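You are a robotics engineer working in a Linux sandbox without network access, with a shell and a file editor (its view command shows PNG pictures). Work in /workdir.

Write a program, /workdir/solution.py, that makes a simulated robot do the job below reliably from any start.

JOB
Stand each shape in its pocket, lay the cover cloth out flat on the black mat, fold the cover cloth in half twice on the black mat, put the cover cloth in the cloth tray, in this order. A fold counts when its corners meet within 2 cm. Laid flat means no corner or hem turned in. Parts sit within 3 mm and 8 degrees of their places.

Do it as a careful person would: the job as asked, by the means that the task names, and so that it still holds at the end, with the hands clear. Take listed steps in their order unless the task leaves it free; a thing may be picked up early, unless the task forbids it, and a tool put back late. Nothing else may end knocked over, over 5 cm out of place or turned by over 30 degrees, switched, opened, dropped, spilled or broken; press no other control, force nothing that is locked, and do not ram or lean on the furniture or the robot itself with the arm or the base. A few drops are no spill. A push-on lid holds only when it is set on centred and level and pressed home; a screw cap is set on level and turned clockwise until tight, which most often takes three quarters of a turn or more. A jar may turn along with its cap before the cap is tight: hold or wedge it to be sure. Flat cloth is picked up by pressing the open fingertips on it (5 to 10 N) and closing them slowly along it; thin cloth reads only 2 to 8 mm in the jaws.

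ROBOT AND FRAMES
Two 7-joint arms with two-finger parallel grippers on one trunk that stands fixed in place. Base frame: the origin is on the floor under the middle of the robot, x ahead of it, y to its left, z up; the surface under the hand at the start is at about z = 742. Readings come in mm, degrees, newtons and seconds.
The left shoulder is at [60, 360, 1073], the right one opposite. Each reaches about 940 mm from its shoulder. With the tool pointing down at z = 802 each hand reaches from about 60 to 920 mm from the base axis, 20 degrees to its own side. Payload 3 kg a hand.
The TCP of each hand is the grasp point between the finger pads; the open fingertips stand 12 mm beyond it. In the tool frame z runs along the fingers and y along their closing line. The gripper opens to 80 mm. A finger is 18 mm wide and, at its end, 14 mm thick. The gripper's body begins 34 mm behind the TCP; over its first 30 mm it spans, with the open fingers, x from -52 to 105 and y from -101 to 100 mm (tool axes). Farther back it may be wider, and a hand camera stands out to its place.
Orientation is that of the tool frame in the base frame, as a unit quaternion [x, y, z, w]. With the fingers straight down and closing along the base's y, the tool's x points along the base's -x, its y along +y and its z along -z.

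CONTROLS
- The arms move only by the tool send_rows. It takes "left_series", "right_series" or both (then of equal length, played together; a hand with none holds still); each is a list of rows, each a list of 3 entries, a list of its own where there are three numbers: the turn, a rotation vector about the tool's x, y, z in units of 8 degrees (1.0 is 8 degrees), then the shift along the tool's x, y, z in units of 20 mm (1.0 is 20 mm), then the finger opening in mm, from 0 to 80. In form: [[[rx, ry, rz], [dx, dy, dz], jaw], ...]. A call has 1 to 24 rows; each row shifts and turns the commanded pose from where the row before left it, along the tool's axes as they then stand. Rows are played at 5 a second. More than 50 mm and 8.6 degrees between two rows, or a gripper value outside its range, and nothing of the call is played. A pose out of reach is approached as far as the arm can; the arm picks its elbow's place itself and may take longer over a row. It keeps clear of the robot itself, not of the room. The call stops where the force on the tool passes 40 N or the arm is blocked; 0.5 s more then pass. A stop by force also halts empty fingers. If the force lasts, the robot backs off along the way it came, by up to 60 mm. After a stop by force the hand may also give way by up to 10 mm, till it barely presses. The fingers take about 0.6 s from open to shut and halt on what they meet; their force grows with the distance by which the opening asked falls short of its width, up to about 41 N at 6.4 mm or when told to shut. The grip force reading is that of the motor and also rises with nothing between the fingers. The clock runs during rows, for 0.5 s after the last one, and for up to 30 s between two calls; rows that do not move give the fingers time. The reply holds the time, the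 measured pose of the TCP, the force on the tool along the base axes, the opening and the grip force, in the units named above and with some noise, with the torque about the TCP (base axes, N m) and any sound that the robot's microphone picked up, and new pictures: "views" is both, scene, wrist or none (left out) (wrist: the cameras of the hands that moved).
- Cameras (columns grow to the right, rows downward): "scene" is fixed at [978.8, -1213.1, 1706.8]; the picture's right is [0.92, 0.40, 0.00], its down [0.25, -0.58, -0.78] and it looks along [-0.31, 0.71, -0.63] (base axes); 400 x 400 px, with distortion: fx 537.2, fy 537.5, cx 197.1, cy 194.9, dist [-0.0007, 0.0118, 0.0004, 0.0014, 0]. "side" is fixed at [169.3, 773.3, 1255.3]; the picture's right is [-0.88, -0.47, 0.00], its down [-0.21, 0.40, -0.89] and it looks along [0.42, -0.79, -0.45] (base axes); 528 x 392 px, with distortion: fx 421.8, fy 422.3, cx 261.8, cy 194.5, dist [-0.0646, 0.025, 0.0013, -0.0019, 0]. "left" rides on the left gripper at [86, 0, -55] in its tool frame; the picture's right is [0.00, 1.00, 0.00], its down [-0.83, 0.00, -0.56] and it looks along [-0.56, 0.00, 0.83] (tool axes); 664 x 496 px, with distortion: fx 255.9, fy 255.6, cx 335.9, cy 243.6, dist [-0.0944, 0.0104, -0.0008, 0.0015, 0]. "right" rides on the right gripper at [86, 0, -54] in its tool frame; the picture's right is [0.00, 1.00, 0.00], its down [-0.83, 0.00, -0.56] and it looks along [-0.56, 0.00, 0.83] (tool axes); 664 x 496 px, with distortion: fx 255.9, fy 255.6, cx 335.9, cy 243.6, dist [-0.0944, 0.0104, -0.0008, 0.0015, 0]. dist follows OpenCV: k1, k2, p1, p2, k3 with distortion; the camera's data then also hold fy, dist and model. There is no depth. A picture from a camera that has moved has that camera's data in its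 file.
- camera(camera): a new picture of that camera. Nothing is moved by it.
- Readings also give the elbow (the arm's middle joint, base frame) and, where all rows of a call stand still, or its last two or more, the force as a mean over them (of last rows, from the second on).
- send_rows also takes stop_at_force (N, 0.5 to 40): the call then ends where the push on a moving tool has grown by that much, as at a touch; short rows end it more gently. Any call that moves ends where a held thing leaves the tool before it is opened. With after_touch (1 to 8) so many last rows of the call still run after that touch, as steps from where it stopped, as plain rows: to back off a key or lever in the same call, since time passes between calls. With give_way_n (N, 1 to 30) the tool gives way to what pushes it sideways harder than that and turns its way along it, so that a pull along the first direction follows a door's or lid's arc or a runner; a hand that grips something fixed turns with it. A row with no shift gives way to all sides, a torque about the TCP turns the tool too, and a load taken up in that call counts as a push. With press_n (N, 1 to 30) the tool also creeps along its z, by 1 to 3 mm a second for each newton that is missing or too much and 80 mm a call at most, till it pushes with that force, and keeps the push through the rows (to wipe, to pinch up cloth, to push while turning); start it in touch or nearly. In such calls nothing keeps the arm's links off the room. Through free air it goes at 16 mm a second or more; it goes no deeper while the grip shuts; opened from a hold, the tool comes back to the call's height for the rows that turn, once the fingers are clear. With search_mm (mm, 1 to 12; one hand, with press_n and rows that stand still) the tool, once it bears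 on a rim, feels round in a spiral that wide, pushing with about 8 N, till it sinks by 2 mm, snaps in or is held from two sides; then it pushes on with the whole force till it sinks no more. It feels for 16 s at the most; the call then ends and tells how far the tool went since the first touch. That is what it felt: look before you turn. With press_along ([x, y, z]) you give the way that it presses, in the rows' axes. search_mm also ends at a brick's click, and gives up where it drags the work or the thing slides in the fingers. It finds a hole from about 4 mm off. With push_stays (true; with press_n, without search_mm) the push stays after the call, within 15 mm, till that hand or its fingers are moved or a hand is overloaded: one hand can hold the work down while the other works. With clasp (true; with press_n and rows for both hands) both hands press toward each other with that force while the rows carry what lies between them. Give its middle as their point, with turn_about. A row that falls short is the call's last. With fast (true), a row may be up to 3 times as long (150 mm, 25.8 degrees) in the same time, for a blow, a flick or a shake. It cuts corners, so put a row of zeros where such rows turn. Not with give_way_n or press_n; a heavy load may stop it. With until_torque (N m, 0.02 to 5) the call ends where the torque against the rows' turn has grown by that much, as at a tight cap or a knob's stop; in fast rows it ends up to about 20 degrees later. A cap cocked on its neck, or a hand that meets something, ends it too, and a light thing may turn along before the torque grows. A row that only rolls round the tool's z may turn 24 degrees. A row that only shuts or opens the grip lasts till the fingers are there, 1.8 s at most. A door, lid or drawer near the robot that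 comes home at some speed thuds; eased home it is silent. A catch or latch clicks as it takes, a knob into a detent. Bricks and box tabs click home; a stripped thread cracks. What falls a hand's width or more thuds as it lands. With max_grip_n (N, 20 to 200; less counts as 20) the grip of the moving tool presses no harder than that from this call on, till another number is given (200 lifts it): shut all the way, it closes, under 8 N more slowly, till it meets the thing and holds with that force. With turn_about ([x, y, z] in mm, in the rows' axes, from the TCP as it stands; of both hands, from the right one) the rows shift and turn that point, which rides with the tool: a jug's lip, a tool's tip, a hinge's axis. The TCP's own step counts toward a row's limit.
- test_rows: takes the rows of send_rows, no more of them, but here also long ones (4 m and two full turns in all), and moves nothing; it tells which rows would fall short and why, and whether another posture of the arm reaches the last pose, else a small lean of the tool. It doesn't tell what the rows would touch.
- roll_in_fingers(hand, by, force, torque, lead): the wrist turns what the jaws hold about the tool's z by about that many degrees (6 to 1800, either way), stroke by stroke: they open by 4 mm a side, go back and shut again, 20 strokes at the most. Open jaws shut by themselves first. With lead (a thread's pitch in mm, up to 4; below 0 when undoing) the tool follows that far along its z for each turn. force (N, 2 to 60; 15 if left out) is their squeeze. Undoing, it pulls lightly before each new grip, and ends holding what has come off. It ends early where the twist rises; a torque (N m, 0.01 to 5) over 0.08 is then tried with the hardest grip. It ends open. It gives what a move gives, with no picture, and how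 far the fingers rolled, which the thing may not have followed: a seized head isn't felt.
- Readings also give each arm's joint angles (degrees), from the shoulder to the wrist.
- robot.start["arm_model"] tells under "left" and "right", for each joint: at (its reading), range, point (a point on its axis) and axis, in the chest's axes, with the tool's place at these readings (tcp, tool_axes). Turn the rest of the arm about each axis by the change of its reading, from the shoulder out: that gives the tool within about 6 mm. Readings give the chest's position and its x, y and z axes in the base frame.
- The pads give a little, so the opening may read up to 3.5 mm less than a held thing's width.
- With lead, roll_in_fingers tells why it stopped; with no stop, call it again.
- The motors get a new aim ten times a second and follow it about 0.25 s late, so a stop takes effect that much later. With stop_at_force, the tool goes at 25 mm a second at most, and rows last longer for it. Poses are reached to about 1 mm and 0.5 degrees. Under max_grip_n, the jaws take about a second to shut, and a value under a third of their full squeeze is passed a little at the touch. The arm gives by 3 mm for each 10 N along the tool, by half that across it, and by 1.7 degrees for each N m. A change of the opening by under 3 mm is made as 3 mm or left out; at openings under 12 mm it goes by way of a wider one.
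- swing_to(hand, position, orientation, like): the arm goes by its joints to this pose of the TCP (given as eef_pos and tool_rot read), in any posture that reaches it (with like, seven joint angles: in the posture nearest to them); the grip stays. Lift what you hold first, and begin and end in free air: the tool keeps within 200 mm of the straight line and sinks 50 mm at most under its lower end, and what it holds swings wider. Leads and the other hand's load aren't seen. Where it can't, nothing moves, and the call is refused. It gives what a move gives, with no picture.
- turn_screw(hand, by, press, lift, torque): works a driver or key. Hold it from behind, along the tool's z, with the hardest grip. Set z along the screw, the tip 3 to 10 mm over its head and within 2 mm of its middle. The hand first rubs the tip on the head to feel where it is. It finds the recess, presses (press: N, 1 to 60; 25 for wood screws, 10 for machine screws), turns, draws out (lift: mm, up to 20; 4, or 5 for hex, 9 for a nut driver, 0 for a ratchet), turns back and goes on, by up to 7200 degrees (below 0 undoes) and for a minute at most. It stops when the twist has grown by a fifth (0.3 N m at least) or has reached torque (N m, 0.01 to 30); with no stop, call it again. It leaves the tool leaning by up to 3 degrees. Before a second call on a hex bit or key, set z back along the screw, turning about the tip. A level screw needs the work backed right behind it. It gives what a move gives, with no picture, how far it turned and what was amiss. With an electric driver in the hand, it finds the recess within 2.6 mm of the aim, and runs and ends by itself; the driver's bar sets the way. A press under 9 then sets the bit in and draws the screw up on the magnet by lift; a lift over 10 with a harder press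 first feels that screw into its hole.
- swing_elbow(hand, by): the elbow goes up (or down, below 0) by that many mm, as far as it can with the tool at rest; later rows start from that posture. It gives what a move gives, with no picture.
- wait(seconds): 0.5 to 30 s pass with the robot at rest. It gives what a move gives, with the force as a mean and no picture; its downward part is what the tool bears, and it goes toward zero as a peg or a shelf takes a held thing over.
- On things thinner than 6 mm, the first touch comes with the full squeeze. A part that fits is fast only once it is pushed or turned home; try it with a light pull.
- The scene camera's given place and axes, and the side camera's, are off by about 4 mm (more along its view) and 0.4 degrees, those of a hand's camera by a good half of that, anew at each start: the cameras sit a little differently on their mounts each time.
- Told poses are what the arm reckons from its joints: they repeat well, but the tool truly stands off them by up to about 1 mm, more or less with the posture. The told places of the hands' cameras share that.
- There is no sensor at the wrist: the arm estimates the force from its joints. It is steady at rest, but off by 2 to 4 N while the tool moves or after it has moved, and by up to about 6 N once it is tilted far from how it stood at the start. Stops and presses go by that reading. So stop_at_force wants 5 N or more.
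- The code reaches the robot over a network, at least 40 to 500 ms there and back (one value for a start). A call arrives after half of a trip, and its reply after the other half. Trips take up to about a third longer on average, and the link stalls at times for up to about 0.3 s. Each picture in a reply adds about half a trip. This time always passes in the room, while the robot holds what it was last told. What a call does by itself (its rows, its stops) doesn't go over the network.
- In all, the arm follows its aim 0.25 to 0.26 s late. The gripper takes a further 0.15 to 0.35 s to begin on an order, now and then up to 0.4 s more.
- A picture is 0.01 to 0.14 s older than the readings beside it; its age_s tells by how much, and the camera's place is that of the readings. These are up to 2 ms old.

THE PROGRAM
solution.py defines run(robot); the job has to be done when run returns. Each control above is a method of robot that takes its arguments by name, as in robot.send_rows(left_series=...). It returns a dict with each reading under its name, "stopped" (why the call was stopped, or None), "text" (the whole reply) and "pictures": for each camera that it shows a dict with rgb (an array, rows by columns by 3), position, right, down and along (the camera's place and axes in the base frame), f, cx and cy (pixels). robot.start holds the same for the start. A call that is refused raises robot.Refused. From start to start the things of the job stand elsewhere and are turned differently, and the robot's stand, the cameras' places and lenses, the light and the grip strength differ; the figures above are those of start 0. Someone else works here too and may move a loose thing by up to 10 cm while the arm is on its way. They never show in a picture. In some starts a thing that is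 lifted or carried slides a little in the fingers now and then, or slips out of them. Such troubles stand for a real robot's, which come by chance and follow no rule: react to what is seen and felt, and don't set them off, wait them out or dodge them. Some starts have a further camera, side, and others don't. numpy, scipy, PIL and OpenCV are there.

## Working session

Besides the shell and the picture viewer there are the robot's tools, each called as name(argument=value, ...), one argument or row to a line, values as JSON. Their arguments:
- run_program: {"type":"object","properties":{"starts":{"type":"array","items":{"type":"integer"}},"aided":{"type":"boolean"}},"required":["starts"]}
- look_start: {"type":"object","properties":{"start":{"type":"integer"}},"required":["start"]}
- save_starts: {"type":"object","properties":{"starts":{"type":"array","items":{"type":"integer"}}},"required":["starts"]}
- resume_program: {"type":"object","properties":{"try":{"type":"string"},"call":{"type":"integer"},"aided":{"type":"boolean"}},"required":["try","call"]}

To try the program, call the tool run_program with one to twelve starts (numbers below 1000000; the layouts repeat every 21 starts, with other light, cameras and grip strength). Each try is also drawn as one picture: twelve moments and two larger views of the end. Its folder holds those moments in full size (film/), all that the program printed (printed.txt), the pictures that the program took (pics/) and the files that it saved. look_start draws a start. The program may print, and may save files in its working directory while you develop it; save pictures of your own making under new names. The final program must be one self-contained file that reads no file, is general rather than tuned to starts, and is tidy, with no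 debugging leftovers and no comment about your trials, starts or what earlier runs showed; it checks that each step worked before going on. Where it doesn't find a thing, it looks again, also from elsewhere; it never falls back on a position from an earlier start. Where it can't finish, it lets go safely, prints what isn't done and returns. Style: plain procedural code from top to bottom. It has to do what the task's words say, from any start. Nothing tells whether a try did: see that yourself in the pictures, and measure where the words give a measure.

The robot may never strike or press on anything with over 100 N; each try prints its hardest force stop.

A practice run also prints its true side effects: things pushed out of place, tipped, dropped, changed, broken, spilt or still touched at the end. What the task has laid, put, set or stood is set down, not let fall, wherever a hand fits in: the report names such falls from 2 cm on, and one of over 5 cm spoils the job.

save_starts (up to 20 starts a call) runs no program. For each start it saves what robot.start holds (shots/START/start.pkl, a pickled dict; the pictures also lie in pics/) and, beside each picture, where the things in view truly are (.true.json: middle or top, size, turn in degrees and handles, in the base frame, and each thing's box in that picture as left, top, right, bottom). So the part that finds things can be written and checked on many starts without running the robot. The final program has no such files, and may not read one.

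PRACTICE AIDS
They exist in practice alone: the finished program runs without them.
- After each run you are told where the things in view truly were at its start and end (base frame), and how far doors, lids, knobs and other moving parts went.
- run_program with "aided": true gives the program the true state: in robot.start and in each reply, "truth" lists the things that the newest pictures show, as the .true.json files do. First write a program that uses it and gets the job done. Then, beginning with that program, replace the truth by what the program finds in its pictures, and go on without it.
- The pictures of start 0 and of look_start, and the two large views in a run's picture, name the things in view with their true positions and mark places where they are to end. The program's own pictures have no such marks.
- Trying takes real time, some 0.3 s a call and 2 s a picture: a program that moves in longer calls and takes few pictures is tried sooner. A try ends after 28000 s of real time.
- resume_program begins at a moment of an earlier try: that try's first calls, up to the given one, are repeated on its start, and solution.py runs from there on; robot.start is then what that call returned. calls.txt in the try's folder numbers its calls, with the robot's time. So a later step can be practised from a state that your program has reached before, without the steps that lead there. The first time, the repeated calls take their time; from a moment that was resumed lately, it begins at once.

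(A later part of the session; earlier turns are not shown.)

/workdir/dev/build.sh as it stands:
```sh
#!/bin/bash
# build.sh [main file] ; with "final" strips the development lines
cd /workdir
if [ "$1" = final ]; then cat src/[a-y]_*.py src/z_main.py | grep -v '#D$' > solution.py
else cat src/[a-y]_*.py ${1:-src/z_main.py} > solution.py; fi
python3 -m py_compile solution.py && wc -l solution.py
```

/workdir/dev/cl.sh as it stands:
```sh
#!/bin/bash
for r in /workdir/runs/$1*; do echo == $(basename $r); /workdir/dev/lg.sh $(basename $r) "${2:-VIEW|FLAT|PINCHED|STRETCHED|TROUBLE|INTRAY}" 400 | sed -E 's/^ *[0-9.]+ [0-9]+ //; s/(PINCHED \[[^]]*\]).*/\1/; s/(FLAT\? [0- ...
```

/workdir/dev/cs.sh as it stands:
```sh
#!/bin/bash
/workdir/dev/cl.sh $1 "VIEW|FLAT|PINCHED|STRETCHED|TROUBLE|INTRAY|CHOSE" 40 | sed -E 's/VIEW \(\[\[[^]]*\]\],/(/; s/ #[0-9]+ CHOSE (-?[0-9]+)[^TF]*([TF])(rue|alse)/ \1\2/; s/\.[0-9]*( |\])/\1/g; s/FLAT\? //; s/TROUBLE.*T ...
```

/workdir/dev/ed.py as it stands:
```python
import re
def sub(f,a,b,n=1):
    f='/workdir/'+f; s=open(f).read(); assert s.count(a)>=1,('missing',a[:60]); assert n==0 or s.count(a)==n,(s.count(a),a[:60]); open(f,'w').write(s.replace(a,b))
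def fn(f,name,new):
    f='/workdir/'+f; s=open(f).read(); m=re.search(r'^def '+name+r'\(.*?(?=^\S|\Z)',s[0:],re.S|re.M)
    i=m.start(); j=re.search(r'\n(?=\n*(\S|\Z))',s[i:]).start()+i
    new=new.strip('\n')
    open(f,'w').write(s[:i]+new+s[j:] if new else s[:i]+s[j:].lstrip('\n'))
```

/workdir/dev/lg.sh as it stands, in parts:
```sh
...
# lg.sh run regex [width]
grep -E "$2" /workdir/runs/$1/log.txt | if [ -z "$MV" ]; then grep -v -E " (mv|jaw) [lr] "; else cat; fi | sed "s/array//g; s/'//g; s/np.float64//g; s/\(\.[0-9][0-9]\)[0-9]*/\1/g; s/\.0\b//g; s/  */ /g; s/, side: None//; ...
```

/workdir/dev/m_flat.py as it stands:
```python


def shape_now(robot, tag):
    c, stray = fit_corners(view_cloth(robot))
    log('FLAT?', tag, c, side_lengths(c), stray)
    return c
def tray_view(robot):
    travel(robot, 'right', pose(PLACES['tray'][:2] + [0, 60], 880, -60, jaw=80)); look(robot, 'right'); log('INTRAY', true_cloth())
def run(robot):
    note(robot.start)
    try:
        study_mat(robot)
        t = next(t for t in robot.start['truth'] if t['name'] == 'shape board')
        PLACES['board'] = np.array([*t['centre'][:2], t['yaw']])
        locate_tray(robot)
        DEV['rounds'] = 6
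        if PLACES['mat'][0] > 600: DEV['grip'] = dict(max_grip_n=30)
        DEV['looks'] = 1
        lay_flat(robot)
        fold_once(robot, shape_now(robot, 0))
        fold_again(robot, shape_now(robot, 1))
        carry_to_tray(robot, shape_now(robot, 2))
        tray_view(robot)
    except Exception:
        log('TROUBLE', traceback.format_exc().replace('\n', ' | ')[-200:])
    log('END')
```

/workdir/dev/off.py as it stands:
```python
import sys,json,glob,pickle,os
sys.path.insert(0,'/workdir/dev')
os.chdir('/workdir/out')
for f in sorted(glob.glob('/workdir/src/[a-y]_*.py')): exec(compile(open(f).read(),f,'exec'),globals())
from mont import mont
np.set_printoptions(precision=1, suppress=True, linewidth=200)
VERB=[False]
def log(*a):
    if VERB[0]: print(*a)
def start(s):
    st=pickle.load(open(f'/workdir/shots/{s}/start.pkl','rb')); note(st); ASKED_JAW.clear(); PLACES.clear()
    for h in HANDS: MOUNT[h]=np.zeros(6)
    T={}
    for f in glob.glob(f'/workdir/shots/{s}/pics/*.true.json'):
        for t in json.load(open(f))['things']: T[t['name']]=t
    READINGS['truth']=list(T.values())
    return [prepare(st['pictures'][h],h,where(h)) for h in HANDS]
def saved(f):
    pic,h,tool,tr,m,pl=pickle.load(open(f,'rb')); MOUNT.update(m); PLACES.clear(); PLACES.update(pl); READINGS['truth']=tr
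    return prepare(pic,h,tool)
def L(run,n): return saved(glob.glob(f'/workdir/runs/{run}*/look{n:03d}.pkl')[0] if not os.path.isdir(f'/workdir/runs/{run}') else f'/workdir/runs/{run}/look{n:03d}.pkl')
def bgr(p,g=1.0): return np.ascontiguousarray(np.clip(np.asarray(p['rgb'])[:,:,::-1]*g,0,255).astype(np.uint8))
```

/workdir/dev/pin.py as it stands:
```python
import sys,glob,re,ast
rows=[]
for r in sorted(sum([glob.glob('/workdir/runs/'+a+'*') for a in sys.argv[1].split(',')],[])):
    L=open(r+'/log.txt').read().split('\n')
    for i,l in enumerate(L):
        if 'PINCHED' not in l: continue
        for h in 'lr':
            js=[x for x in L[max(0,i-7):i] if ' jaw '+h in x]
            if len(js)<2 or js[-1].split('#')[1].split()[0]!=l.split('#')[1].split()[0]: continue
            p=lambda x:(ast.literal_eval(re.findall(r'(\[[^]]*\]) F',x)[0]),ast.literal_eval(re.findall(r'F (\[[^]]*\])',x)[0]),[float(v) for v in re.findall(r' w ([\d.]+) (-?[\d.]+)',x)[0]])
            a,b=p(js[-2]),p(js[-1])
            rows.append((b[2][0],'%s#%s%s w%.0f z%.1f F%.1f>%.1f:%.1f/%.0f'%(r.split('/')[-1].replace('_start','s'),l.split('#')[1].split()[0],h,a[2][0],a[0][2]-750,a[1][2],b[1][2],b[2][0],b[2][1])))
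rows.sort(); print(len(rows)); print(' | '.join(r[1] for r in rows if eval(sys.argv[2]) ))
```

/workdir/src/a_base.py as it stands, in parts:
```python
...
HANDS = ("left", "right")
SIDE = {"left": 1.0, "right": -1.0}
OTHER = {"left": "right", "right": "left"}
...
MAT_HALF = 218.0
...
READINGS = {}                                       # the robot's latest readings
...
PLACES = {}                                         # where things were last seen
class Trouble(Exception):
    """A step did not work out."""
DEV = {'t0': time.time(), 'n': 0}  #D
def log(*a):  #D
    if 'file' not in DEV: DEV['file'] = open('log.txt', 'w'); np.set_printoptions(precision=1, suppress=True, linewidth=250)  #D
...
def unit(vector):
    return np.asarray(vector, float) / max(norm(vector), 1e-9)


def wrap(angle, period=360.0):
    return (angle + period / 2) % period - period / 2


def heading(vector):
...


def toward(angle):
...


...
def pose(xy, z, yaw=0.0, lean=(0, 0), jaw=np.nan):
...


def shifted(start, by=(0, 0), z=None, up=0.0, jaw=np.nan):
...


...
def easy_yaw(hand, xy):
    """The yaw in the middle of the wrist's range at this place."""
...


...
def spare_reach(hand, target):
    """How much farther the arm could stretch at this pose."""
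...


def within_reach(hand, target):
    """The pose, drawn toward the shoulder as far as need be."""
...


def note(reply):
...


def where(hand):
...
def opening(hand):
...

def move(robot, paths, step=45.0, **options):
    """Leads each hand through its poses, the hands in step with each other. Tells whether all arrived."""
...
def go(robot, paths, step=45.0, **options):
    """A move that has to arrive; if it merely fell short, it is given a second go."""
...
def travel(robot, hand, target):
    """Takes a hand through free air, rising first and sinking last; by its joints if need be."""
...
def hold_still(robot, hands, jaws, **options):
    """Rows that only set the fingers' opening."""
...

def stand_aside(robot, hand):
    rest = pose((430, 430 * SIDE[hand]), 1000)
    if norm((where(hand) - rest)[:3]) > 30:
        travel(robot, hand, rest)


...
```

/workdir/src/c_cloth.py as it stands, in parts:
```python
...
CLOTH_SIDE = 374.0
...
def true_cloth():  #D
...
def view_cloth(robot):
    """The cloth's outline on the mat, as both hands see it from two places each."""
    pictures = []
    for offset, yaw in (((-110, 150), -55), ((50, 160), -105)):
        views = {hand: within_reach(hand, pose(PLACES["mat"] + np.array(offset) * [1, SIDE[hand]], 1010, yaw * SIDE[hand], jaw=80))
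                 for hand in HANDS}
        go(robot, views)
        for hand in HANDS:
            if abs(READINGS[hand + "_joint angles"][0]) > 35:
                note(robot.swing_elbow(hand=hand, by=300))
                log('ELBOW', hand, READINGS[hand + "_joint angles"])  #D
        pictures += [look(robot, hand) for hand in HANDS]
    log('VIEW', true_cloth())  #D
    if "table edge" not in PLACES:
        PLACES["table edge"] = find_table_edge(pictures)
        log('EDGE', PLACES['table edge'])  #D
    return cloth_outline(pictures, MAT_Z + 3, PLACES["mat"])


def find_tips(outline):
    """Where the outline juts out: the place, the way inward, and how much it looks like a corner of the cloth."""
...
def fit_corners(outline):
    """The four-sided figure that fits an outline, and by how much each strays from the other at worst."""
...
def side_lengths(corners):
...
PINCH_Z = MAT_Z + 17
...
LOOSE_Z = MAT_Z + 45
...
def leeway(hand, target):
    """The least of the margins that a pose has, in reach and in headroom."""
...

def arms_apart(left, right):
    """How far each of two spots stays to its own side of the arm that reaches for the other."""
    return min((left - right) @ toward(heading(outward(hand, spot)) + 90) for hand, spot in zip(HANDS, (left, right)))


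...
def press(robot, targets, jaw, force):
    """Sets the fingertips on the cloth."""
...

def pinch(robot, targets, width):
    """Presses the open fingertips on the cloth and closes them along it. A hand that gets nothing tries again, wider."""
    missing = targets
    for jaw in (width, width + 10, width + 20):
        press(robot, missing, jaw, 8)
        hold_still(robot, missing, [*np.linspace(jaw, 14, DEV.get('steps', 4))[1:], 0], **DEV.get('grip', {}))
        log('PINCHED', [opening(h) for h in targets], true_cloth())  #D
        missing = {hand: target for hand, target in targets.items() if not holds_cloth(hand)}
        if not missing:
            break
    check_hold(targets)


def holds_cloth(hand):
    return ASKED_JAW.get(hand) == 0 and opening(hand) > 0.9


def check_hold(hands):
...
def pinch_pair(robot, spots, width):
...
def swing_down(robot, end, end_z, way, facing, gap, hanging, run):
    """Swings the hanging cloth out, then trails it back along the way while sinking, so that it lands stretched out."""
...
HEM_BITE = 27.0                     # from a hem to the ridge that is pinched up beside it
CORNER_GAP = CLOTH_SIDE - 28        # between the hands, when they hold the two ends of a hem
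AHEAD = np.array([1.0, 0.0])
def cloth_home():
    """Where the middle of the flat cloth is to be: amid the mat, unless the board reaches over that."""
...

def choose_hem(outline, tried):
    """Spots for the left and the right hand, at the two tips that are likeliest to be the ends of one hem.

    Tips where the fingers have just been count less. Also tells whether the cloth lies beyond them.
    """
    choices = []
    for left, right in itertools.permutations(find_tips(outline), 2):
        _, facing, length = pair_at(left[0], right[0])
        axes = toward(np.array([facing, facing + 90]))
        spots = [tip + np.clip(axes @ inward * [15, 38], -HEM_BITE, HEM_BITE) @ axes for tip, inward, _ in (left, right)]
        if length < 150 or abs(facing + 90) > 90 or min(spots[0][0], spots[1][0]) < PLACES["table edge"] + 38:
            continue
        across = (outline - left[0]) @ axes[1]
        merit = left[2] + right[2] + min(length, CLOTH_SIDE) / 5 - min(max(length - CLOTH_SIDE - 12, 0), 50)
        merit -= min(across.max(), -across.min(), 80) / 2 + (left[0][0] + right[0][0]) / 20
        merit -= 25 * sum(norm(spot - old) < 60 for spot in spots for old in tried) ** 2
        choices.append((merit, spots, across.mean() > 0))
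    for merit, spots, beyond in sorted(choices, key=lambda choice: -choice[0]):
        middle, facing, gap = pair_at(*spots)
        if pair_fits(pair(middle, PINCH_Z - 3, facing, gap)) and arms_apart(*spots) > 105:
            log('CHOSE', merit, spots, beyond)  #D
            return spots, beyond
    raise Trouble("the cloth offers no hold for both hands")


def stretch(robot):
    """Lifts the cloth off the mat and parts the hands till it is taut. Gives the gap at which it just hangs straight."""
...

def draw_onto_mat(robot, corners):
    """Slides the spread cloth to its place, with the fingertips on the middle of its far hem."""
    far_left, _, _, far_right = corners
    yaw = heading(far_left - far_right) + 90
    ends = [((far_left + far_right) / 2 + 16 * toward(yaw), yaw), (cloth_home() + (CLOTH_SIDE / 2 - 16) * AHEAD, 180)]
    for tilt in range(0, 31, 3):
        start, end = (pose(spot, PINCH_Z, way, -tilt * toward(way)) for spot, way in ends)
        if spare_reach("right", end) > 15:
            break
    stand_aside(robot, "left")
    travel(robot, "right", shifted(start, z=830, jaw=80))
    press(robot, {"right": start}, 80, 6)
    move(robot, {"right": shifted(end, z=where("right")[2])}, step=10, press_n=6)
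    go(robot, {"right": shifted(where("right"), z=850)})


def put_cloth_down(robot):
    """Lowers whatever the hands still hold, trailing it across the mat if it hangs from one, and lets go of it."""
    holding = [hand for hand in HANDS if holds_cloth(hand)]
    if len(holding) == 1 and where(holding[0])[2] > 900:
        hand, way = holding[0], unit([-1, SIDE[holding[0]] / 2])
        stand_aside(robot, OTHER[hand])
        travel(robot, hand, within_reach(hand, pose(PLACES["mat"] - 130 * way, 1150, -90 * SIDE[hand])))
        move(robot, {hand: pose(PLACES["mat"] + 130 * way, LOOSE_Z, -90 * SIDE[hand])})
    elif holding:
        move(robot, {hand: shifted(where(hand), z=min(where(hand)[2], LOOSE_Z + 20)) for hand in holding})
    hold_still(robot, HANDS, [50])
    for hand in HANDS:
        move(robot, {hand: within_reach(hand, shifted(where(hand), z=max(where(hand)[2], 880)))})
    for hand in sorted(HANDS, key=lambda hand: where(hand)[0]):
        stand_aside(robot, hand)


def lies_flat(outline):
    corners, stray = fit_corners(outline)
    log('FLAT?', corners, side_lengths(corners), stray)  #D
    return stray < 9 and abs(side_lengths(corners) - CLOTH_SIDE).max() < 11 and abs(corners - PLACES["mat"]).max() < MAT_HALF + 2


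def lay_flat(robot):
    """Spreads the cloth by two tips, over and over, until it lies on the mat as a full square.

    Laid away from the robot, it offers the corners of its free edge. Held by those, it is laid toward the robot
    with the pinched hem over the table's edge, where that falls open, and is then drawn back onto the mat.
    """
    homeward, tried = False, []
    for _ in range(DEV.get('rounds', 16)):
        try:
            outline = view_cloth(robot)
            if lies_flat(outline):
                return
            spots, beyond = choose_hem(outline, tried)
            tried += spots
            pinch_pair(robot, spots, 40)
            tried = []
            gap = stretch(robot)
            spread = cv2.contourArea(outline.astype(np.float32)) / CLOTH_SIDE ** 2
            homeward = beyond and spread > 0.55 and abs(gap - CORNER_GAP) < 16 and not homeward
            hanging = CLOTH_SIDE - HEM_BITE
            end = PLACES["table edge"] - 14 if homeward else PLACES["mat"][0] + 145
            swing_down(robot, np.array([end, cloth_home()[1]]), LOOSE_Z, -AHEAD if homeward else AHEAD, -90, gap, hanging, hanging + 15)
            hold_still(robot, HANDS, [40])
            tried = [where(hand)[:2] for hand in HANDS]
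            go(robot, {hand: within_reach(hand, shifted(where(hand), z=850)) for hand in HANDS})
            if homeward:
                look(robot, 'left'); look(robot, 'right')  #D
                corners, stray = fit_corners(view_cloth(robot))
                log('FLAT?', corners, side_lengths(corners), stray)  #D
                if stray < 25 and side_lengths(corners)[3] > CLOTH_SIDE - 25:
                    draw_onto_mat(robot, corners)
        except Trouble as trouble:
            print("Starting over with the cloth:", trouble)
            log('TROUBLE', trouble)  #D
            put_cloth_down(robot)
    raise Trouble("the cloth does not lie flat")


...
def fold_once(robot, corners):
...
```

run_program(
  starts=[3,5,2,16],
  aided=true,
)

```text
start 3: the program ran to its end; ended at 272 s after 144 calls; force stops 1, the hardest at 40 N; side effects: none; picture: runs/045_start3/film.png
truly, at the start (base frame, mm): shape board middle [800.0, 294.0, 750.0], turned -6.0 degrees; square prism middle [454.0, 169.0, 762.0], turned 92.0 degrees; thick cylinder middle [556.0, 293.0, 758.0], turned -72.0 degrees; hexagonal prism middle [573.0, 365.0, 761.0], turned -162.0 degrees; triangular prism middle [355.0, 214.0, 760.0], turned 18.0 degrees; thin cylinder middle [444.0, 274.0, 765.0], turned 112.0 degrees; flat slab middle [420.0, 372.0, 758.0], turned -19.0 degrees; diamond prism middle [483.0, 380.0, 760.0], turned -74.0 degrees; oval prism middle [499.0, 452.0, 759.0], turned 85.0 degrees; cover cloth middle [560.0, -111.0, 763.0], its own corners [[511.0, 2.0, 743.0], [482.0, -145.0, 758.0], [596.0, -145.0, 792.0], [633.0, -44.0, 743.0]], 23% lying open; black mat top [580.0, -70.0, 742.0], turned -90.0 degrees; cloth tray top [510.0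, -473.0, 744.0], turned -79.0 degrees; cloth tray middle [510.0, -473.0, 757.0], turned -79.0 degrees
truly, at the end (base frame, mm): shape board middle [800.0, 294.0, 750.0], turned -6.0 degrees; square prism middle [454.0, 169.0, 762.0], turned 92.0 degrees; thick cylinder middle [556.0, 293.0, 758.0], turned -72.0 degrees; hexagonal prism middle [573.0, 365.0, 761.0], turned -162.0 degrees; triangular prism middle [355.0, 214.0, 760.0], turned 18.0 degrees; thin cylinder middle [444.0, 274.0, 765.0], turned 112.0 degrees; flat slab middle [420.0, 372.0, 758.0], turned -19.0 degrees; diamond prism middle [483.0, 380.0, 760.0], turned -74.0 degrees; oval prism middle [499.0, 452.0, 759.0], turned 85.0 degrees; cover cloth middle [588.0, -72.0, 743.0], its own corners [[720.0, 113.0, 749.0], [721.0, -251.0, 754.0], [410.0, -259.0, 743.0], [407.0, 112.0, 743.0]], 91% lying open; black mat top [580.0, -70.0, 742.0], turned -90.0 degrees; cloth tray top [510.0, -473.0, 744.0], turned -79.0 degrees; cloth tray middle [510.0, -473.0, 757.0], turned -79.0 degrees
Starting over with the cloth: the cloth is not in the fingers

start 5: the program ran to its end; ended at 314 s after 174 calls; force stops 0; side effects: none; picture: runs/045_start5/film.png
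truly, at the start (base frame, mm): shape board middle [726.0, 286.0, 750.0], turned -138.0 degrees; square prism middle [538.0, 350.0, 762.0], turned 6.0 degrees; thick cylinder middle [480.0, 256.0, 758.0], turned -84.0 degrees; hexagonal prism middle [514.0, 175.0, 761.0], turned 121.0 degrees; triangular prism middle [444.0, 339.0, 760.0], turned -114.0 degrees; thin cylinder middle [558.0, 244.0, 765.0], turned 81.0 degrees; flat slab middle [442.0, 179.0, 758.0], turned -108.0 degrees; diamond prism middle [512.0, 408.0, 760.0], turned -23.0 degrees; oval prism middle [674.0, 461.0, 759.0], turned -97.0 degrees; cover cloth middle [652.0, -38.0, 763.0], its own corners [[544.0, 43.0, 750.0], [596.0, -104.0, 743.0], [652.0, -55.0, 793.0], [719.0, 68.0, 743.0]], 28% lying open; black mat top [630.0, -70.0, 742.0], turned -90.0 degrees; cloth tray top [572.0, -492.0, 744.0], turned -102.0 degrees; cloth tray middle [572.0, -492.0, 757.0], turned -102.0 degrees
truly, at the end (base frame, mm): shape board middle [726.0, 286.0, 750.0], turned -138.0 degrees; square prism middle [538.0, 350.0, 762.0], turned 6.0 degrees; thick cylinder middle [480.0, 256.0, 758.0], turned -84.0 degrees; hexagonal prism middle [514.0, 175.0, 761.0], turned 121.0 degrees; triangular prism middle [444.0, 339.0, 760.0], turned -114.0 degrees; thin cylinder middle [558.0, 244.0, 765.0], turned 81.0 degrees; flat slab middle [442.0, 179.0, 758.0], turned -108.0 degrees; diamond prism middle [512.0, 408.0, 760.0], turned -23.0 degrees; oval prism middle [674.0, 461.0, 759.0], turned -97.0 degrees; cover cloth middle [587.0, -80.0, 743.0], its own corners [[766.0, 117.0, 743.0], [781.0, -256.0, 743.0], [407.0, -271.0, 743.0], [389.0, 94.0, 743.0]], 100% lying open; black mat top [630.0, -70.0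, 742.0], turned -90.0 degrees; cloth tray top [572.0, -492.0, 744.0], turned -102.0 degrees

start 2: the program ran to its end; ended at 140 s after 88 calls; force stops 0; side effects: none; picture: runs/045_start2/film.png
truly, at the start (base frame, mm): shape board middle [736.0, 241.0, 750.0], turned 104.0 degrees; square prism middle [538.0, 293.0, 762.0], turned 84.0 degrees; thick cylinder middle [577.0, 105.0, 758.0], turned 131.0 degrees; hexagonal prism middle [581.0, 240.0, 761.0], turned -102.0 degrees; triangular prism middle [580.0, 401.0, 760.0], turned 83.0 degrees; thin cylinder middle [590.0, 313.0, 765.0], turned -20.0 degrees; flat slab middle [589.0, 178.0, 758.0], turned -120.0 degrees; diamond prism middle [480.0, 333.0, 760.0], turned 120.0 degrees; oval prism middle [517.0, 395.0, 759.0], turned 76.0 degrees; cover cloth middle [670.0, -238.0, 763.0], its own corners [[564.0, -150.0, 746.0], [592.0, -306.0, 743.0], [686.0, -263.0, 796.0], [719.0, -133.0, 745.0]], 29% lying open; black mat top [680.0, -170.0, 742.0], turned -90.0 degrees; cloth tray top [675.0, -579.0, 744.0], turned -98.0 degrees; cloth tray middle [675.0, -579.0, 757.0], turned -98.0 degrees
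truly, at the end (base frame, mm): shape board middle [736.0, 241.0, 750.0], turned 104.0 degrees; square prism middle [538.0, 293.0, 762.0], turned 84.0 degrees; thick cylinder middle [577.0, 105.0, 758.0], turned 131.0 degrees; hexagonal prism middle [581.0, 240.0, 761.0], turned -102.0 degrees; triangular prism middle [580.0, 401.0, 760.0], turned 83.0 degrees; thin cylinder middle [590.0, 313.0, 765.0], turned -20.0 degrees; flat slab middle [589.0, 178.0, 758.0], turned -120.0 degrees; diamond prism middle [480.0, 333.0, 760.0], turned 120.0 degrees; oval prism middle [517.0, 395.0, 759.0], turned 76.0 degrees; cover cloth middle [670.0, -238.0, 763.0], its own corners [[564.0, -150.0, 746.0], [592.0, -306.0, 743.0], [686.0, -263.0, 796.0], [719.0, -133.0, 745.0]], 29% lying open; black mat top [680.0, -170.0, 742.0], turned -90.0 degrees; cloth tray top [675.0, -579.0, 744.0], turned -98.0 degrees; cloth tray middle [675.0, -579.0, 757.0], turned -98.0 degrees; worn brown gear middle [585.0, 720.0, 751.0], turned -90.0 degrees
Starting over with the cloth: the cloth offers no hold for both hands
Starting over with the cloth: the cloth offers no hold for both hands
Starting over with the cloth: the cloth offers no hold for both hands
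Starting over with the cloth: the cloth offers no hold for both hands
Starting over with the cloth: the cloth offers no hold for both hands
Starting over with the cloth: the cloth offers no hold for both hands

start 16: the program ran to its end; ended at 271 s after 130 calls; force stops 2, the hardest at 40 N; side effects: none; picture: runs/045_start16/film.png
truly, at the start (base frame, mm): shape board middle [573.0, 254.0, 750.0], turned -174.0 degrees; square prism middle [300.0, 334.0, 762.0], turned -48.0 degrees; thick cylinder middle [328.0, 443.0, 758.0], turned -38.0 degrees; hexagonal prism middle [380.0, 338.0, 761.0], turned -101.0 degrees; triangular prism middle [483.0, 479.0, 760.0], turned 155.0 degrees; thin cylinder middle [289.0, 256.0, 765.0], turned -95.0 degrees; flat slab middle [315.0, 200.0, 758.0], turned -112.0 degrees; diamond prism middle [373.0, 261.0, 760.0], turned -113.0 degrees; oval prism middle [545.0, 416.0, 759.0], turned -58.0 degrees; cover cloth middle [481.0, -91.0, 761.0], its own corners [[381.0, 17.0, 743.0], [420.0, -133.0, 743.0], [511.0, -112.0, 789.0], [568.0, -6.0, 743.0]], 28% lying open; black mat top [480.0, -70.0, 742.0], turned -90.0 degrees; cloth tray top [555.0, -467.0, 744.0], turned -99.0 degrees; cloth tray middle [555.0, -467.0, 757.0], turned -99.0 degrees
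truly, at the end (base frame, mm): shape board middle [573.0, 254.0, 750.0], turned -174.0 degrees; square prism middle [300.0, 334.0, 762.0], turned -48.0 degrees; thick cylinder middle [328.0, 443.0, 758.0], turned -38.0 degrees; hexagonal prism middle [380.0, 338.0, 761.0], turned -101.0 degrees; triangular prism middle [483.0, 479.0, 760.0], turned 155.0 degrees; thin cylinder middle [289.0, 256.0, 765.0], turned -95.0 degrees; flat slab middle [315.0, 200.0, 758.0], turned -112.0 degrees; diamond prism middle [373.0, 261.0, 760.0], turned -113.0 degrees; oval prism middle [545.0, 416.0, 759.0], turned -58.0 degrees; cover cloth middle [490.0, -113.0, 745.0], its own corners [[624.0, 57.0, 744.0], [552.0, -134.0, 754.0], [305.0, -230.0, 753.0], [308.0, 53.0, 745.0]], 72% lying open; black mat top [480.0, -70.0, 742.0], turned -90.0 degrees; cloth tray top [555.0, -467.0, 744.0], turned -99.0 degrees; cloth tray middle [555.0, -467.0, 757.0], turned -99.0 degrees
Starting over with the cloth: the cloth is not in the fingers
Starting over with the cloth: the cloth is not in the fingers
```

```bash
cd /workdir; dev/cs.sh 045; grep -h -E "EDGE|ELBOW" runs/045*/log.txt | head; python3 dev/v1.py 045 2.6 8
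```

```text
== 045_start16
#24 (0.28,797) [288 171 193 161] 28 -108F P [1.6,3] gap 200.60
#43 (0.68,771) [352 255 357 281] 40 -22T P [2.2,2] gap 218.50
#62 (0.7,779) [338 309 353 253] 10 11T P [30,30] #68 TROUBLE the cloth is not in the fingers
#80 (0.7,778) [336 310 350 257] 10 14T P [11.3,14] #86 TROUBLE the cloth is not in the fingers
#98 (0.68,778) [325 313 347 258] 11 18T P [2.2,6] gap 282.90
#117 (0.7,767) [343 256 342 310 ] 20 -22T P [2.2,1] gap 226 #130 !! the cloth does not lie flat |  
== 045_start2
#24 (0.29,807) [247 147 226 173] 37 #24 TROUBLE the cloth offers no hold for both hands
#35 (0.29,807) [254 151 219 164] 27 #35 TROUBLE the cloth offers no hold for both hands
#46 (0.29,807) [254 151 217 167] 28 #46 TROUBLE the cloth offers no hold for both hands
#57 (0.29,807) [254 151 217 166] 28 #57 TROUBLE the cloth offers no hold for both hands
#70 (0.29,807) [255 149 218 163] 29 #70 TROUBLE the cloth offers no hold for both hands
#83 (0.29,807) [255 150 217 165 ] 28 #83 !! the cloth does not lie flat |  
== 045_start3
#24 (0.23,804) [209 105 215 178] 45 -72T P [30.9,29] #30 TROUBLE the cloth is not in the fingers
#41 (0.24,803) [212 105 224 185 ] 46 -77T P [10.7,2] gap 361.30
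#60 (0.44,785) [317 84 282 470] 60 -30T P [3.4,4] gap 340.00
#79 (0.86,764) [322 371 343 352] 26 -45T P [1.8,1] gap 321.70
#98 (0.91,754) [340 373 338 372 ] 3 12T P [1.8,1] gap 348.10
#119 (0.86,765) [306 372 306 373] 18.08
#131 (0.99,765) [375 370 376 371 ] 15 -1T P [1.8,1] gap 346 #144 !! the cloth does not lie flat |  
== 045_start5
#24 (0.28,809) [259 213 203 118] 33 -95F P [2,1] gap 369.20
#43 (0.87,763) [387 359 286 382 ] 31 8T P [2.2,2] gap 346.30
#64 (0.84,752) [307 373 302 366] 11.04
#76 (0.99,751) [378 372 373 362] 8 8T P [2.2,2] gap 347.30
#95 (0.91,757) [345 365 338 373] 8 -3T P [2.2,2] gap 342.60
#116 (0.85,747) [307 373 306 376] 9.91
#128 (0.91,747) [332 367 327 374] 9 -29F P [2.2,2] gap 351.10
#147 (0.92,770) [352 376 337 374 ] 7 9T P [2.2,2] gap 348.80
#168 (0.84,746) [306 374 307 376] 8 #174 !! the cloth does not lie flat |  
  42.1   56 #24 EDGE 246.36654578820855
 156.8  392 #75 ELBOW right [14.7, -33.7, 10.1, 160.4, 6.6, 52.8, -36.0]
 194.8  461 #93 ELBOW right [13.1, -33.8, 11.8, 160.2, 8.1, 53.1, -36.8]
  35.8   49 #24 EDGE 446.2277415545201
 104.2  128 #64 ELBOW left [-104.2, -24.7, 135.3, 102.3, 19.8, 61.2, -31.1]
 108.9  134 #68 ELBOW left [-140.0, -44.4, 162.2, 63.3, 12.6, 74.1, -81.5]
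 124.9  151 #77 ELBOW left [-117.3, -20.7, 151.0, 102.9, 11.3, 59.6, -25.7]
 129.2  157 #81 ELBOW left [-130.9, -47.5, 146.2, 62.9, 25.1, 76.2, -86.6]
  40.1   54 #24 EDGE 345.353926453309
  35.5   49 #24 EDGE 396.49155692253964
```

View /workdir/out/m1.png

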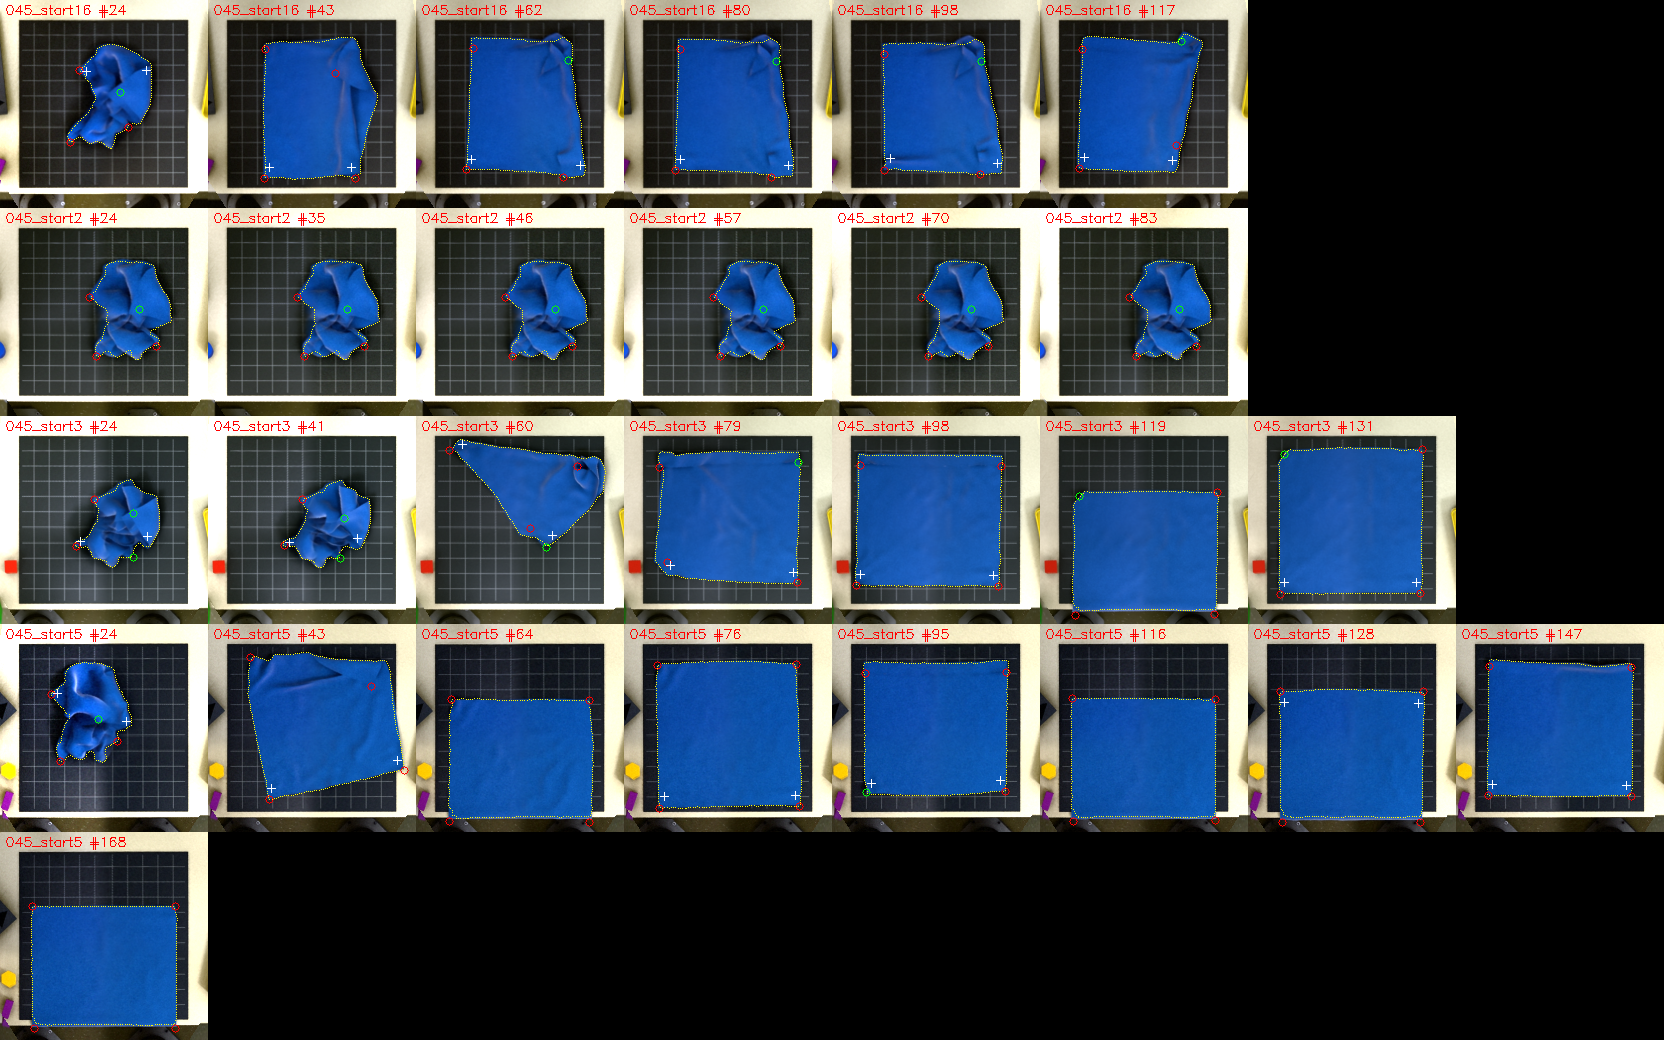

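```bash
cd /workdir && s() { grep -E "#($2) " runs/$1/log.txt | sed -E 's/np.float64//g; s/\(([0-9]+)\.[0-9]*\)/\1/g; s/ +/ /g; s/, /,/g' | cut -d' ' -f2,4- | cut -c1-${3:-170} | head -${4:-12}; echo; }; s 045_start3 "2[89]|30"; s 045_start16 "6[678]"; s 045_start5 "6[89]|70|12[012]|17[234]" 260; grep -E " mv l " runs/045_start2/log.txt | sed -E 's/.* (#[0-9]+) +mv (. \[[^]]*\]).* q (\[[^]]*\]).*/\1 \2 \3/; s/, /,/g' | sed -n '6,18p'
```

```text
48.1 #28 jaw l [31,22,14,0] [524.7,-9.4,754.3] F [-0.3,-0.7,0.1] w 30.9 0.0 stopped in row 1 (left hand): the force on the tool passed its limit at 40 N (the readings are
48.1 #28 jaw r [31,22,14,0] [537.4,-181.5,757.4] F [-0.2,2.6,1.8] w 29.9 0.9 stopped in row 1 (left hand): the force on the tool passed its limit at 40 N (the readings ar
48.1 #28 PINCHED [30.9,29.9] ([[513,3,743],[480,-145,759],[571,-154,773],[633,-44,743]],0.22,803.0)
49.9 #29 mv l [525,-9,880,-86,0,0,0] err [ 0.8 0.7 -0.2 0.2 0.1 -0.1] F [-0.5,-0.5,-1.3] w 0.0 33.6 q [9,26,30,117,-20,41,-34] stops so far: 1,the hardest at 40 N 
49.9 #29 mv r [537,-182,880,94,0,0,0] err [-0.7 -0.9 -0.8 -0.1 -0. 0.2] F [0.8,1.5,-2.1] w 0.0 29.8 q [-3,13,22,136,-9,33,-68] stops so far: 1,the hardest at 40 N 
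52.2 #30 mv l [579,16,1130,-90,0,0,0] err [ 0.2 -0.6 0.4 -0.3 -0.3 0. ] F [-0.2,-2.0,-0.7] w 0.0 34.0 q [2,14,35,94,-8,74,-52] stops so far: 1,the hardest at 40 N 
52.2 #30 mv r [579,-156,1130,90,0,0,0] err [ 0.5 0.9 -0.7 0.2 0.2 -0.1] F [1.0,0.7,-0.4] w 0.0 30.7 q [-2,0,24,110,0,70,-69] stops so far: 1,the hardest at 40 N 
52.2 #30 TROUBLE the cloth is not in the fingers

134.6 #66 jaw l [31,22,14,0] [338.2,55.9,756.0] F [0.1,0.8,0.1] w 30.0 0.1 stopped in row 1 (right hand): the force on the tool passed its limit at 40 N (the readings are
134.6 #66 jaw r [31,22,14,0] [318.5,-226.4,756.2] F [-0.2,2.1,-0.4] w 30.2 0.1 stopped in row 1 (right hand): the force on the tool passed its limit at 40 N (the readings
134.6 #66 PINCHED [30.0,30.2] ([[622,55,744],[593,-194,756],[290,-184,744],[310,69,742]],0.7,778.0)
137.5 #67 mv l [338,56,880,-94,0,0,0] err [-0.2 0.5 -0.7 0. -0.2 0.1] F [0.4,2.8,-1.2] w 0.0 16.2 q [4,-2,44,154,3,27,-49] stops so far: 1,the hardest at 40 N 
137.5 #67 mv r [318,-226,880,86,0,0,0] err [ 1. 1.2 -0.4 0.1 0.1 -0.1] F [-0.1,1.1,-0.8] w 0.0 15.4 q [-29,-50,76,170,68,53,-103] stops so far: 1,the hardest at 40 N 
140.2 #68 mv l [480,72,1130,-90,0,0,0] err [-0.7 -0.1 1. -0.2 0.1 -0.1] F [0.2,1.5,0.0] w 0.0 15.8 q [-2,-11,34,120,6,69,-61] stops so far: 1,the hardest at 40 N 
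140.2 #68 mv r [480,-211,1130,90,0,0,0] err [-0.4 -1.8 0.8 -0.4 -0. -0.2] F [0.1,1.8,-0.1] w 0.0 15.2 q [-52,-43,57,129,35,80,-100] stops so far: 1,the hardest at 40 N 
140.2 #68 TROUBLE the cloth is not in the fingers

120.1 #68 jaw r [80,80,80,80,80] [688.7,-71.5,757.4] F [1.1,-1.0,6.2] w 79.9 0.1 
123.1 #69 mv r [801,-70,757,180,9,0,80] err [ 0.4 0.4 -0.1 0.3 -0.3 0. ] F [-1.3,-1.1,6.1] w 79.9 0.1 q [6,72,27,57,-38,50,-143] 
124.5 #70 mv r [802,-69,850,180,9,0,80] err [-0.4 -0.1 -0.4 0. 0.1 0.1] F [0.4,-1.3,2.8] w 79.9 0.1 q [4,62,30,63,-36,55,-143] 
215.3 #120 jaw r [80,80,80,80,80] [691.4,-67.6,757.4] F [-1.5,-2.7,7.1] w 79.9 0.0 
218.4 #121 mv r [801,-70,757,180,9,0,80] err [ 0.1 -0. -0.8 -0.3 -0.1 -0. ] F [0.4,-1.0,4.2] w 79.9 0.0 q [6,72,29,57,-40,50,-142] 
219.6 #122 mv r [802,-70,850,180,9,0,80] err [ 0.4 -0.5 -0.1 0. 0. 0. ] F [0.9,0.7,-0.1] w 79.9 0.1 q [3,62,31,63,-37,55,-142] 
309.3 #172 jaw r [80,80,80,80,80] [691.4,-69.1,757.5] F [1.5,-0.9,5.4] w 79.9 0.0 
312.4 #173 mv r [801,-70,758,180,9,0,80] err [ 0.4 -0. 0.4 0. -0.1 0.2] F [1.7,-0.2,2.6] w 79.9 0.0 q [4,73,30,57,-41,50,-142] 
313.7 #174 mv r [802,-70,850,180,9,0,80] err [ 0.2 -0.2 0.6 -0. 0.1 0.1] F [0.1,-1.8,2.4] w 79.9 0.0 q [2,62,33,63,-39,55,-142] 
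313.7 #174 TROUBLE n run | lay_flat(robot) | ~~~~~~~~^^^^^^^ | File "solution.py",line 1469,in lay_flat | raise Trouble("the cloth does not lie flat") | <run_path>.Trouble: the cloth does not lie flat | 
313.7 #174 END

#22 l [721,-5,1010,-105,0,0,80] [10,48,32,62,-24,77,-66]
#26 l [721,-6,1010,-105,0,0,50] [10,48,32,62,-24,76,-66]
#28 l [430,430,1000,0,0,0,50] [-28,-26,18,156,10,49,-18]
#30 l [570,-20,1010,-55,0,0,80] [-1,24,42,102,-18,61,-6]
#33 l [721,-5,1010,-105,0,0,80] [5,50,41,62,-31,78,-64]
#37 l [722,-6,1011,-105,0,0,50] [5,50,41,62,-31,78,-64]
#39 l [430,430,1000,0,0,0,50] [-38,-28,28,155,16,51,-23]
#41 l [570,-20,1010,-55,0,0,80] [-9,27,52,102,-24,62,-3]
#44 l [721,-5,1010,-105,0,0,80] [2,52,48,62,-37,80,-61]
#48 l [722,-5,1010,-105,0,0,50] [2,53,48,62,-37,80,-61]
#50 l [430,430,1000,0,0,0,50] [-51,-32,41,155,26,53,-31]
#52 l [570,-20,1010,-55,0,0,80] [-14,32,60,102,-31,65,1]
#55 l [721,-5,1010,-105,0,0,80] [-1,56,56,61,-43,82,-59]
```

```bash
cd /workdir && python3 dev/pin.py 045_start5 True; cat > /tmp/p.py <<'EOF'
exec(open('/workdir/dev/ed.py').read())
f='src/c_cloth.py'
sub('src/a_base.py','''def stand_aside(''','''def straighten_arm(robot, hand):
    """Brings an elbow that has wandered back up, with the hand in free air."""
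    joints = list(READINGS[hand + "_joint angles"])
    if max(abs(joints[0]), abs(joints[2])) > 45:
        try:
            note(robot.swing_to(hand=hand, position=READINGS[hand + "_eef_pos"], orientation=READINGS[hand + "_tool_rot"],
                                like=[10, 20, 5, joints[3], 0, 60, joints[6]]))
        except robot.Refused:
            print(f"The {hand} arm keeps its posture.")
        log('ELBOW', hand, joints, READINGS[hand + "_joint angles"])  #D


def stand_aside(''')
sub(f,"""        for hand in HANDS:
            if abs(READINGS[hand + "_joint angles"][0]) > 35:
                note(robot.swing_elbow(hand=hand, by=300))
                log('ELBOW', hand, READINGS[hand + "_joint angles"])  #D
""","""        for hand in HANDS:
            straighten_arm(robot, hand)
""")
fn(f,'arms_apart','')
sub(f," and arms_apart(*spots) > 105","")
sub(f,"def choose_hem(outline, tried):","def choose_hem(outline, tried, sideways):")
sub(f,"if length < 150 or abs(facing + 90) > 90 or","if length < 135 or abs(facing + 90) > 100 or")
sub(f,"        choices.append((merit, spots, across.mean() > 0))","        merit += 100 * (sideways and abs(facing + 90) > 40 and length > 280) - 20 * (facing > -35)\n        choices.append((merit, spots, across.mean() > 0))")
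sub(f,"""    raise Trouble("the cloth offers no hold for both hands")
""","""    return None, False


def trail_out(robot, outline):
    \"\"\"Takes the cloth with one hand where that is easiest, and draws it out across the mat.\"\"\"
    options = []
    for hand, (tip, inward, _) in itertools.product(HANDS, find_tips(outline)):
        grip = pose(tip + 22 * inward, PINCH_Z - 3, easy_yaw(hand, tip) + wrap(heading(inward) - easy_yaw(hand, tip), 180))
        if grip[0] > PLACES["table edge"] + 38:
            options.append((min(leeway(hand, grip), 15) + np.random.rand(), hand, grip))
    if not options:
        raise Trouble("the cloth offers no hold")
    _, hand, grip = max(options)
    stand_aside(robot, OTHER[hand])
    travel(robot, hand, shifted(grip, z=880, jaw=40))
    pinch(robot, {hand: grip}, 40)
    go(robot, {hand: within_reach(hand, shifted(grip, z=950))})
    put_cloth_down(robot)
""")
fn(f,'pinch','''
def pinch(robot, targets, width):
    """Presses the open fingertips on the cloth and closes them along it. A hand that gets nothing tries again, wider."""
    missing = targets
    for jaw in (width, width + 8, width + 16):
        press(robot, missing, jaw, 8)
        rows = [[[0, 0, 0], [0, 0, -0.002], float(narrower)] for narrower in np.arange(jaw - 4, 12, -4)]
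        note(robot.send_rows(**{hand + "_series": rows for hand in missing}))
        log('  closing', READINGS['stopped'])  #D
        hold_still(robot, missing, [0], press_n=6)
        log('PINCHED', [opening(h) for h in targets], true_cloth())  #D
        missing = {hand: target for hand, target in targets.items() if not holds_cloth(hand)}
        if not missing:
            break
    check_hold(targets)
''')
sub(f,"and opening(hand) > 0.9","and 0.9 < opening(hand) < 14")
fn(f,'lies_flat','''
def spread(outline):
    """The share of the whole cloth's area that an outline holds."""
    return cv2.contourArea(outline.astype(np.float32)) / CLOTH_SIDE ** 2


def lies_flat(outline):
    corners, stray = fit_corners(outline)
    log('FLAT?', corners, side_lengths(corners), stray, int(1000 * spread(outline)))  #D
    return stray < 11 and spread(outline) > 0.962 and abs(outline - PLACES["mat"]).max() < MAT_HALF
''')
fn(f,'draw_onto_mat','''
def draw_onto_mat(robot):
    """Slides the spread cloth to its place with the fingertips near its far hem, and gives its outline there."""
    inset = 28
    goal = cloth_home() + (CLOTH_SIDE / 2 - inset - 8) * AHEAD
    for _ in range(4):
        outline = view_cloth(robot)
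        (far_left, _, _, far_right), stray = fit_corners(outline)
        yaw = heading(far_left - far_right) + 90
        spot = (far_left + far_right) / 2 + inset * toward(yaw)
        log('FLAT? draw', side_lengths(fit_corners(outline)[0]), stray, goal - spot)  #D
        if stray > 40 or abs(yaw - 180) > 20 or spot[0] > goal[0] - 12:
            return outline
        tilt = next((tilt for tilt in range(0, 30, 2) if spare_reach("right", pose(goal, PINCH_Z, 180, (tilt, 0))) > 10), 30)
        start = pose(spot, PINCH_Z, yaw, -tilt * toward(yaw))
        travel(robot, "left", shifted(where("left"), (-150, 150)))
        travel(robot, "right", shifted(start, z=830, jaw=70))
        press(robot, {"right": start}, 70, 11)
        move(robot, {"right": pose(goal, where("right")[2], 180, (tilt, 0))}, step=10, press_n=11)
        go(robot, {"right": shifted(where("right"), z=850)})
    return view_cloth(robot)
''')
fn(f,'lay_flat','''
def lay_flat(robot):
    """Spreads the cloth by two tips, over and over, until it lies on the mat as a full square, and gives its corners.

    Laid away from the robot, it offers the corners of its free edge. Held by those, it is laid toward the robot
    with the pinched hem over the table's edge, where that falls open, and is then drawn back onto the mat.
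    """
    outline, homeward, misses, tried = None, False, 0, []
    for _ in range(DEV.get('rounds', 20)):
        try:
            outline = draw_onto_mat(robot) if homeward else view_cloth(robot)
            if lies_flat(outline):
                return fit_corners(outline)[0]
            spots, beyond = choose_hem(outline, tried, misses % 3 == 2)
            fresh, homeward, misses = not homeward, False, misses + 1
            if spots is None:
                trail_out(robot, outline)
                continue
            tried += spots
            pinch_pair(robot, spots, 40)
            gap = stretch(robot)
            if abs(gap - CORNER_GAP) < 16:
                homeward, misses = fresh and beyond and spread(outline) > 0.55, 0
            end = np.array([PLACES["table edge"] - 14 if homeward else PLACES["mat"][0] + 145, cloth_home()[1]])
            swing_down(robot, end, LOOSE_Z, -AHEAD if homeward else AHEAD, -90, gap, CLOTH_SIDE - HEM_BITE, 362)
            hold_still(robot, HANDS, [40])
            tried = [where(hand)[:2] for hand in HANDS]
            go(robot, {hand: within_reach(hand, shifted(where(hand), z=850)) for hand in HANDS})
        except Trouble as trouble:
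            print("Starting over with the cloth:", trouble)
            log('TROUBLE', trouble)  #D
            homeward = False
            put_cloth_down(robot)
    raise Trouble("the cloth does not lie flat")
''')
sub(f,"outline, homeward, misses, tried = None, False, 0, []","homeward, misses, tried = False, 0, []")
sub(f,"unit([-1, SIDE[holding[0]] / 2])","unit([-0.6, SIDE[holding[0]]])")
sub('dev/m_flat.py',"DEV['rounds'] = 6\n        if PLACES['mat'][0] > 600: DEV['grip'] = dict(max_grip_n=30)","DEV['rounds'] = 7")
sub('dev/m_flat.py',"        lay_flat(robot)\n        fold_once(robot, shape_now(robot, 0))","        fold_once(robot, lay_flat(robot))")
EOF
python3 /tmp/p.py && dev/build.sh dev/m_flat.py
```

```text
12
045s5#28r w40 z6.1 F7.5>6.3:1.8/25 | 045s5#28l w40 z4.9 F7.4>8.5:2.0/26 | 045s5#132l w40 z6.3 F8.6>8.4:2.2/25 | 045s5#132r w40 z6.2 F7.3>7.0:2.2/25 | 045s5#151l w40 z5.1 F8.2>6.7:2.2/25 | 045s5#151r w40 z5.9 F11.1>5.5:2.2/24 | 045s5#47l w40 z5.3 F7.5>6.5:2.2/25 | 045s5#47r w39 z5.9 F7.6>7.1:2.2/25 | 045s5#80l w40 z5.1 F7.0>6.3:2.2/25 | 045s5#80r w40 z5.9 F6.5>10.1:2.2/25 | 045s5#99l w40 z5.1 F8.8>8.8:2.2/25 | 045s5#99r w40 z6.0 F7.6>6.9:2.2/26
1572 solution.py
```

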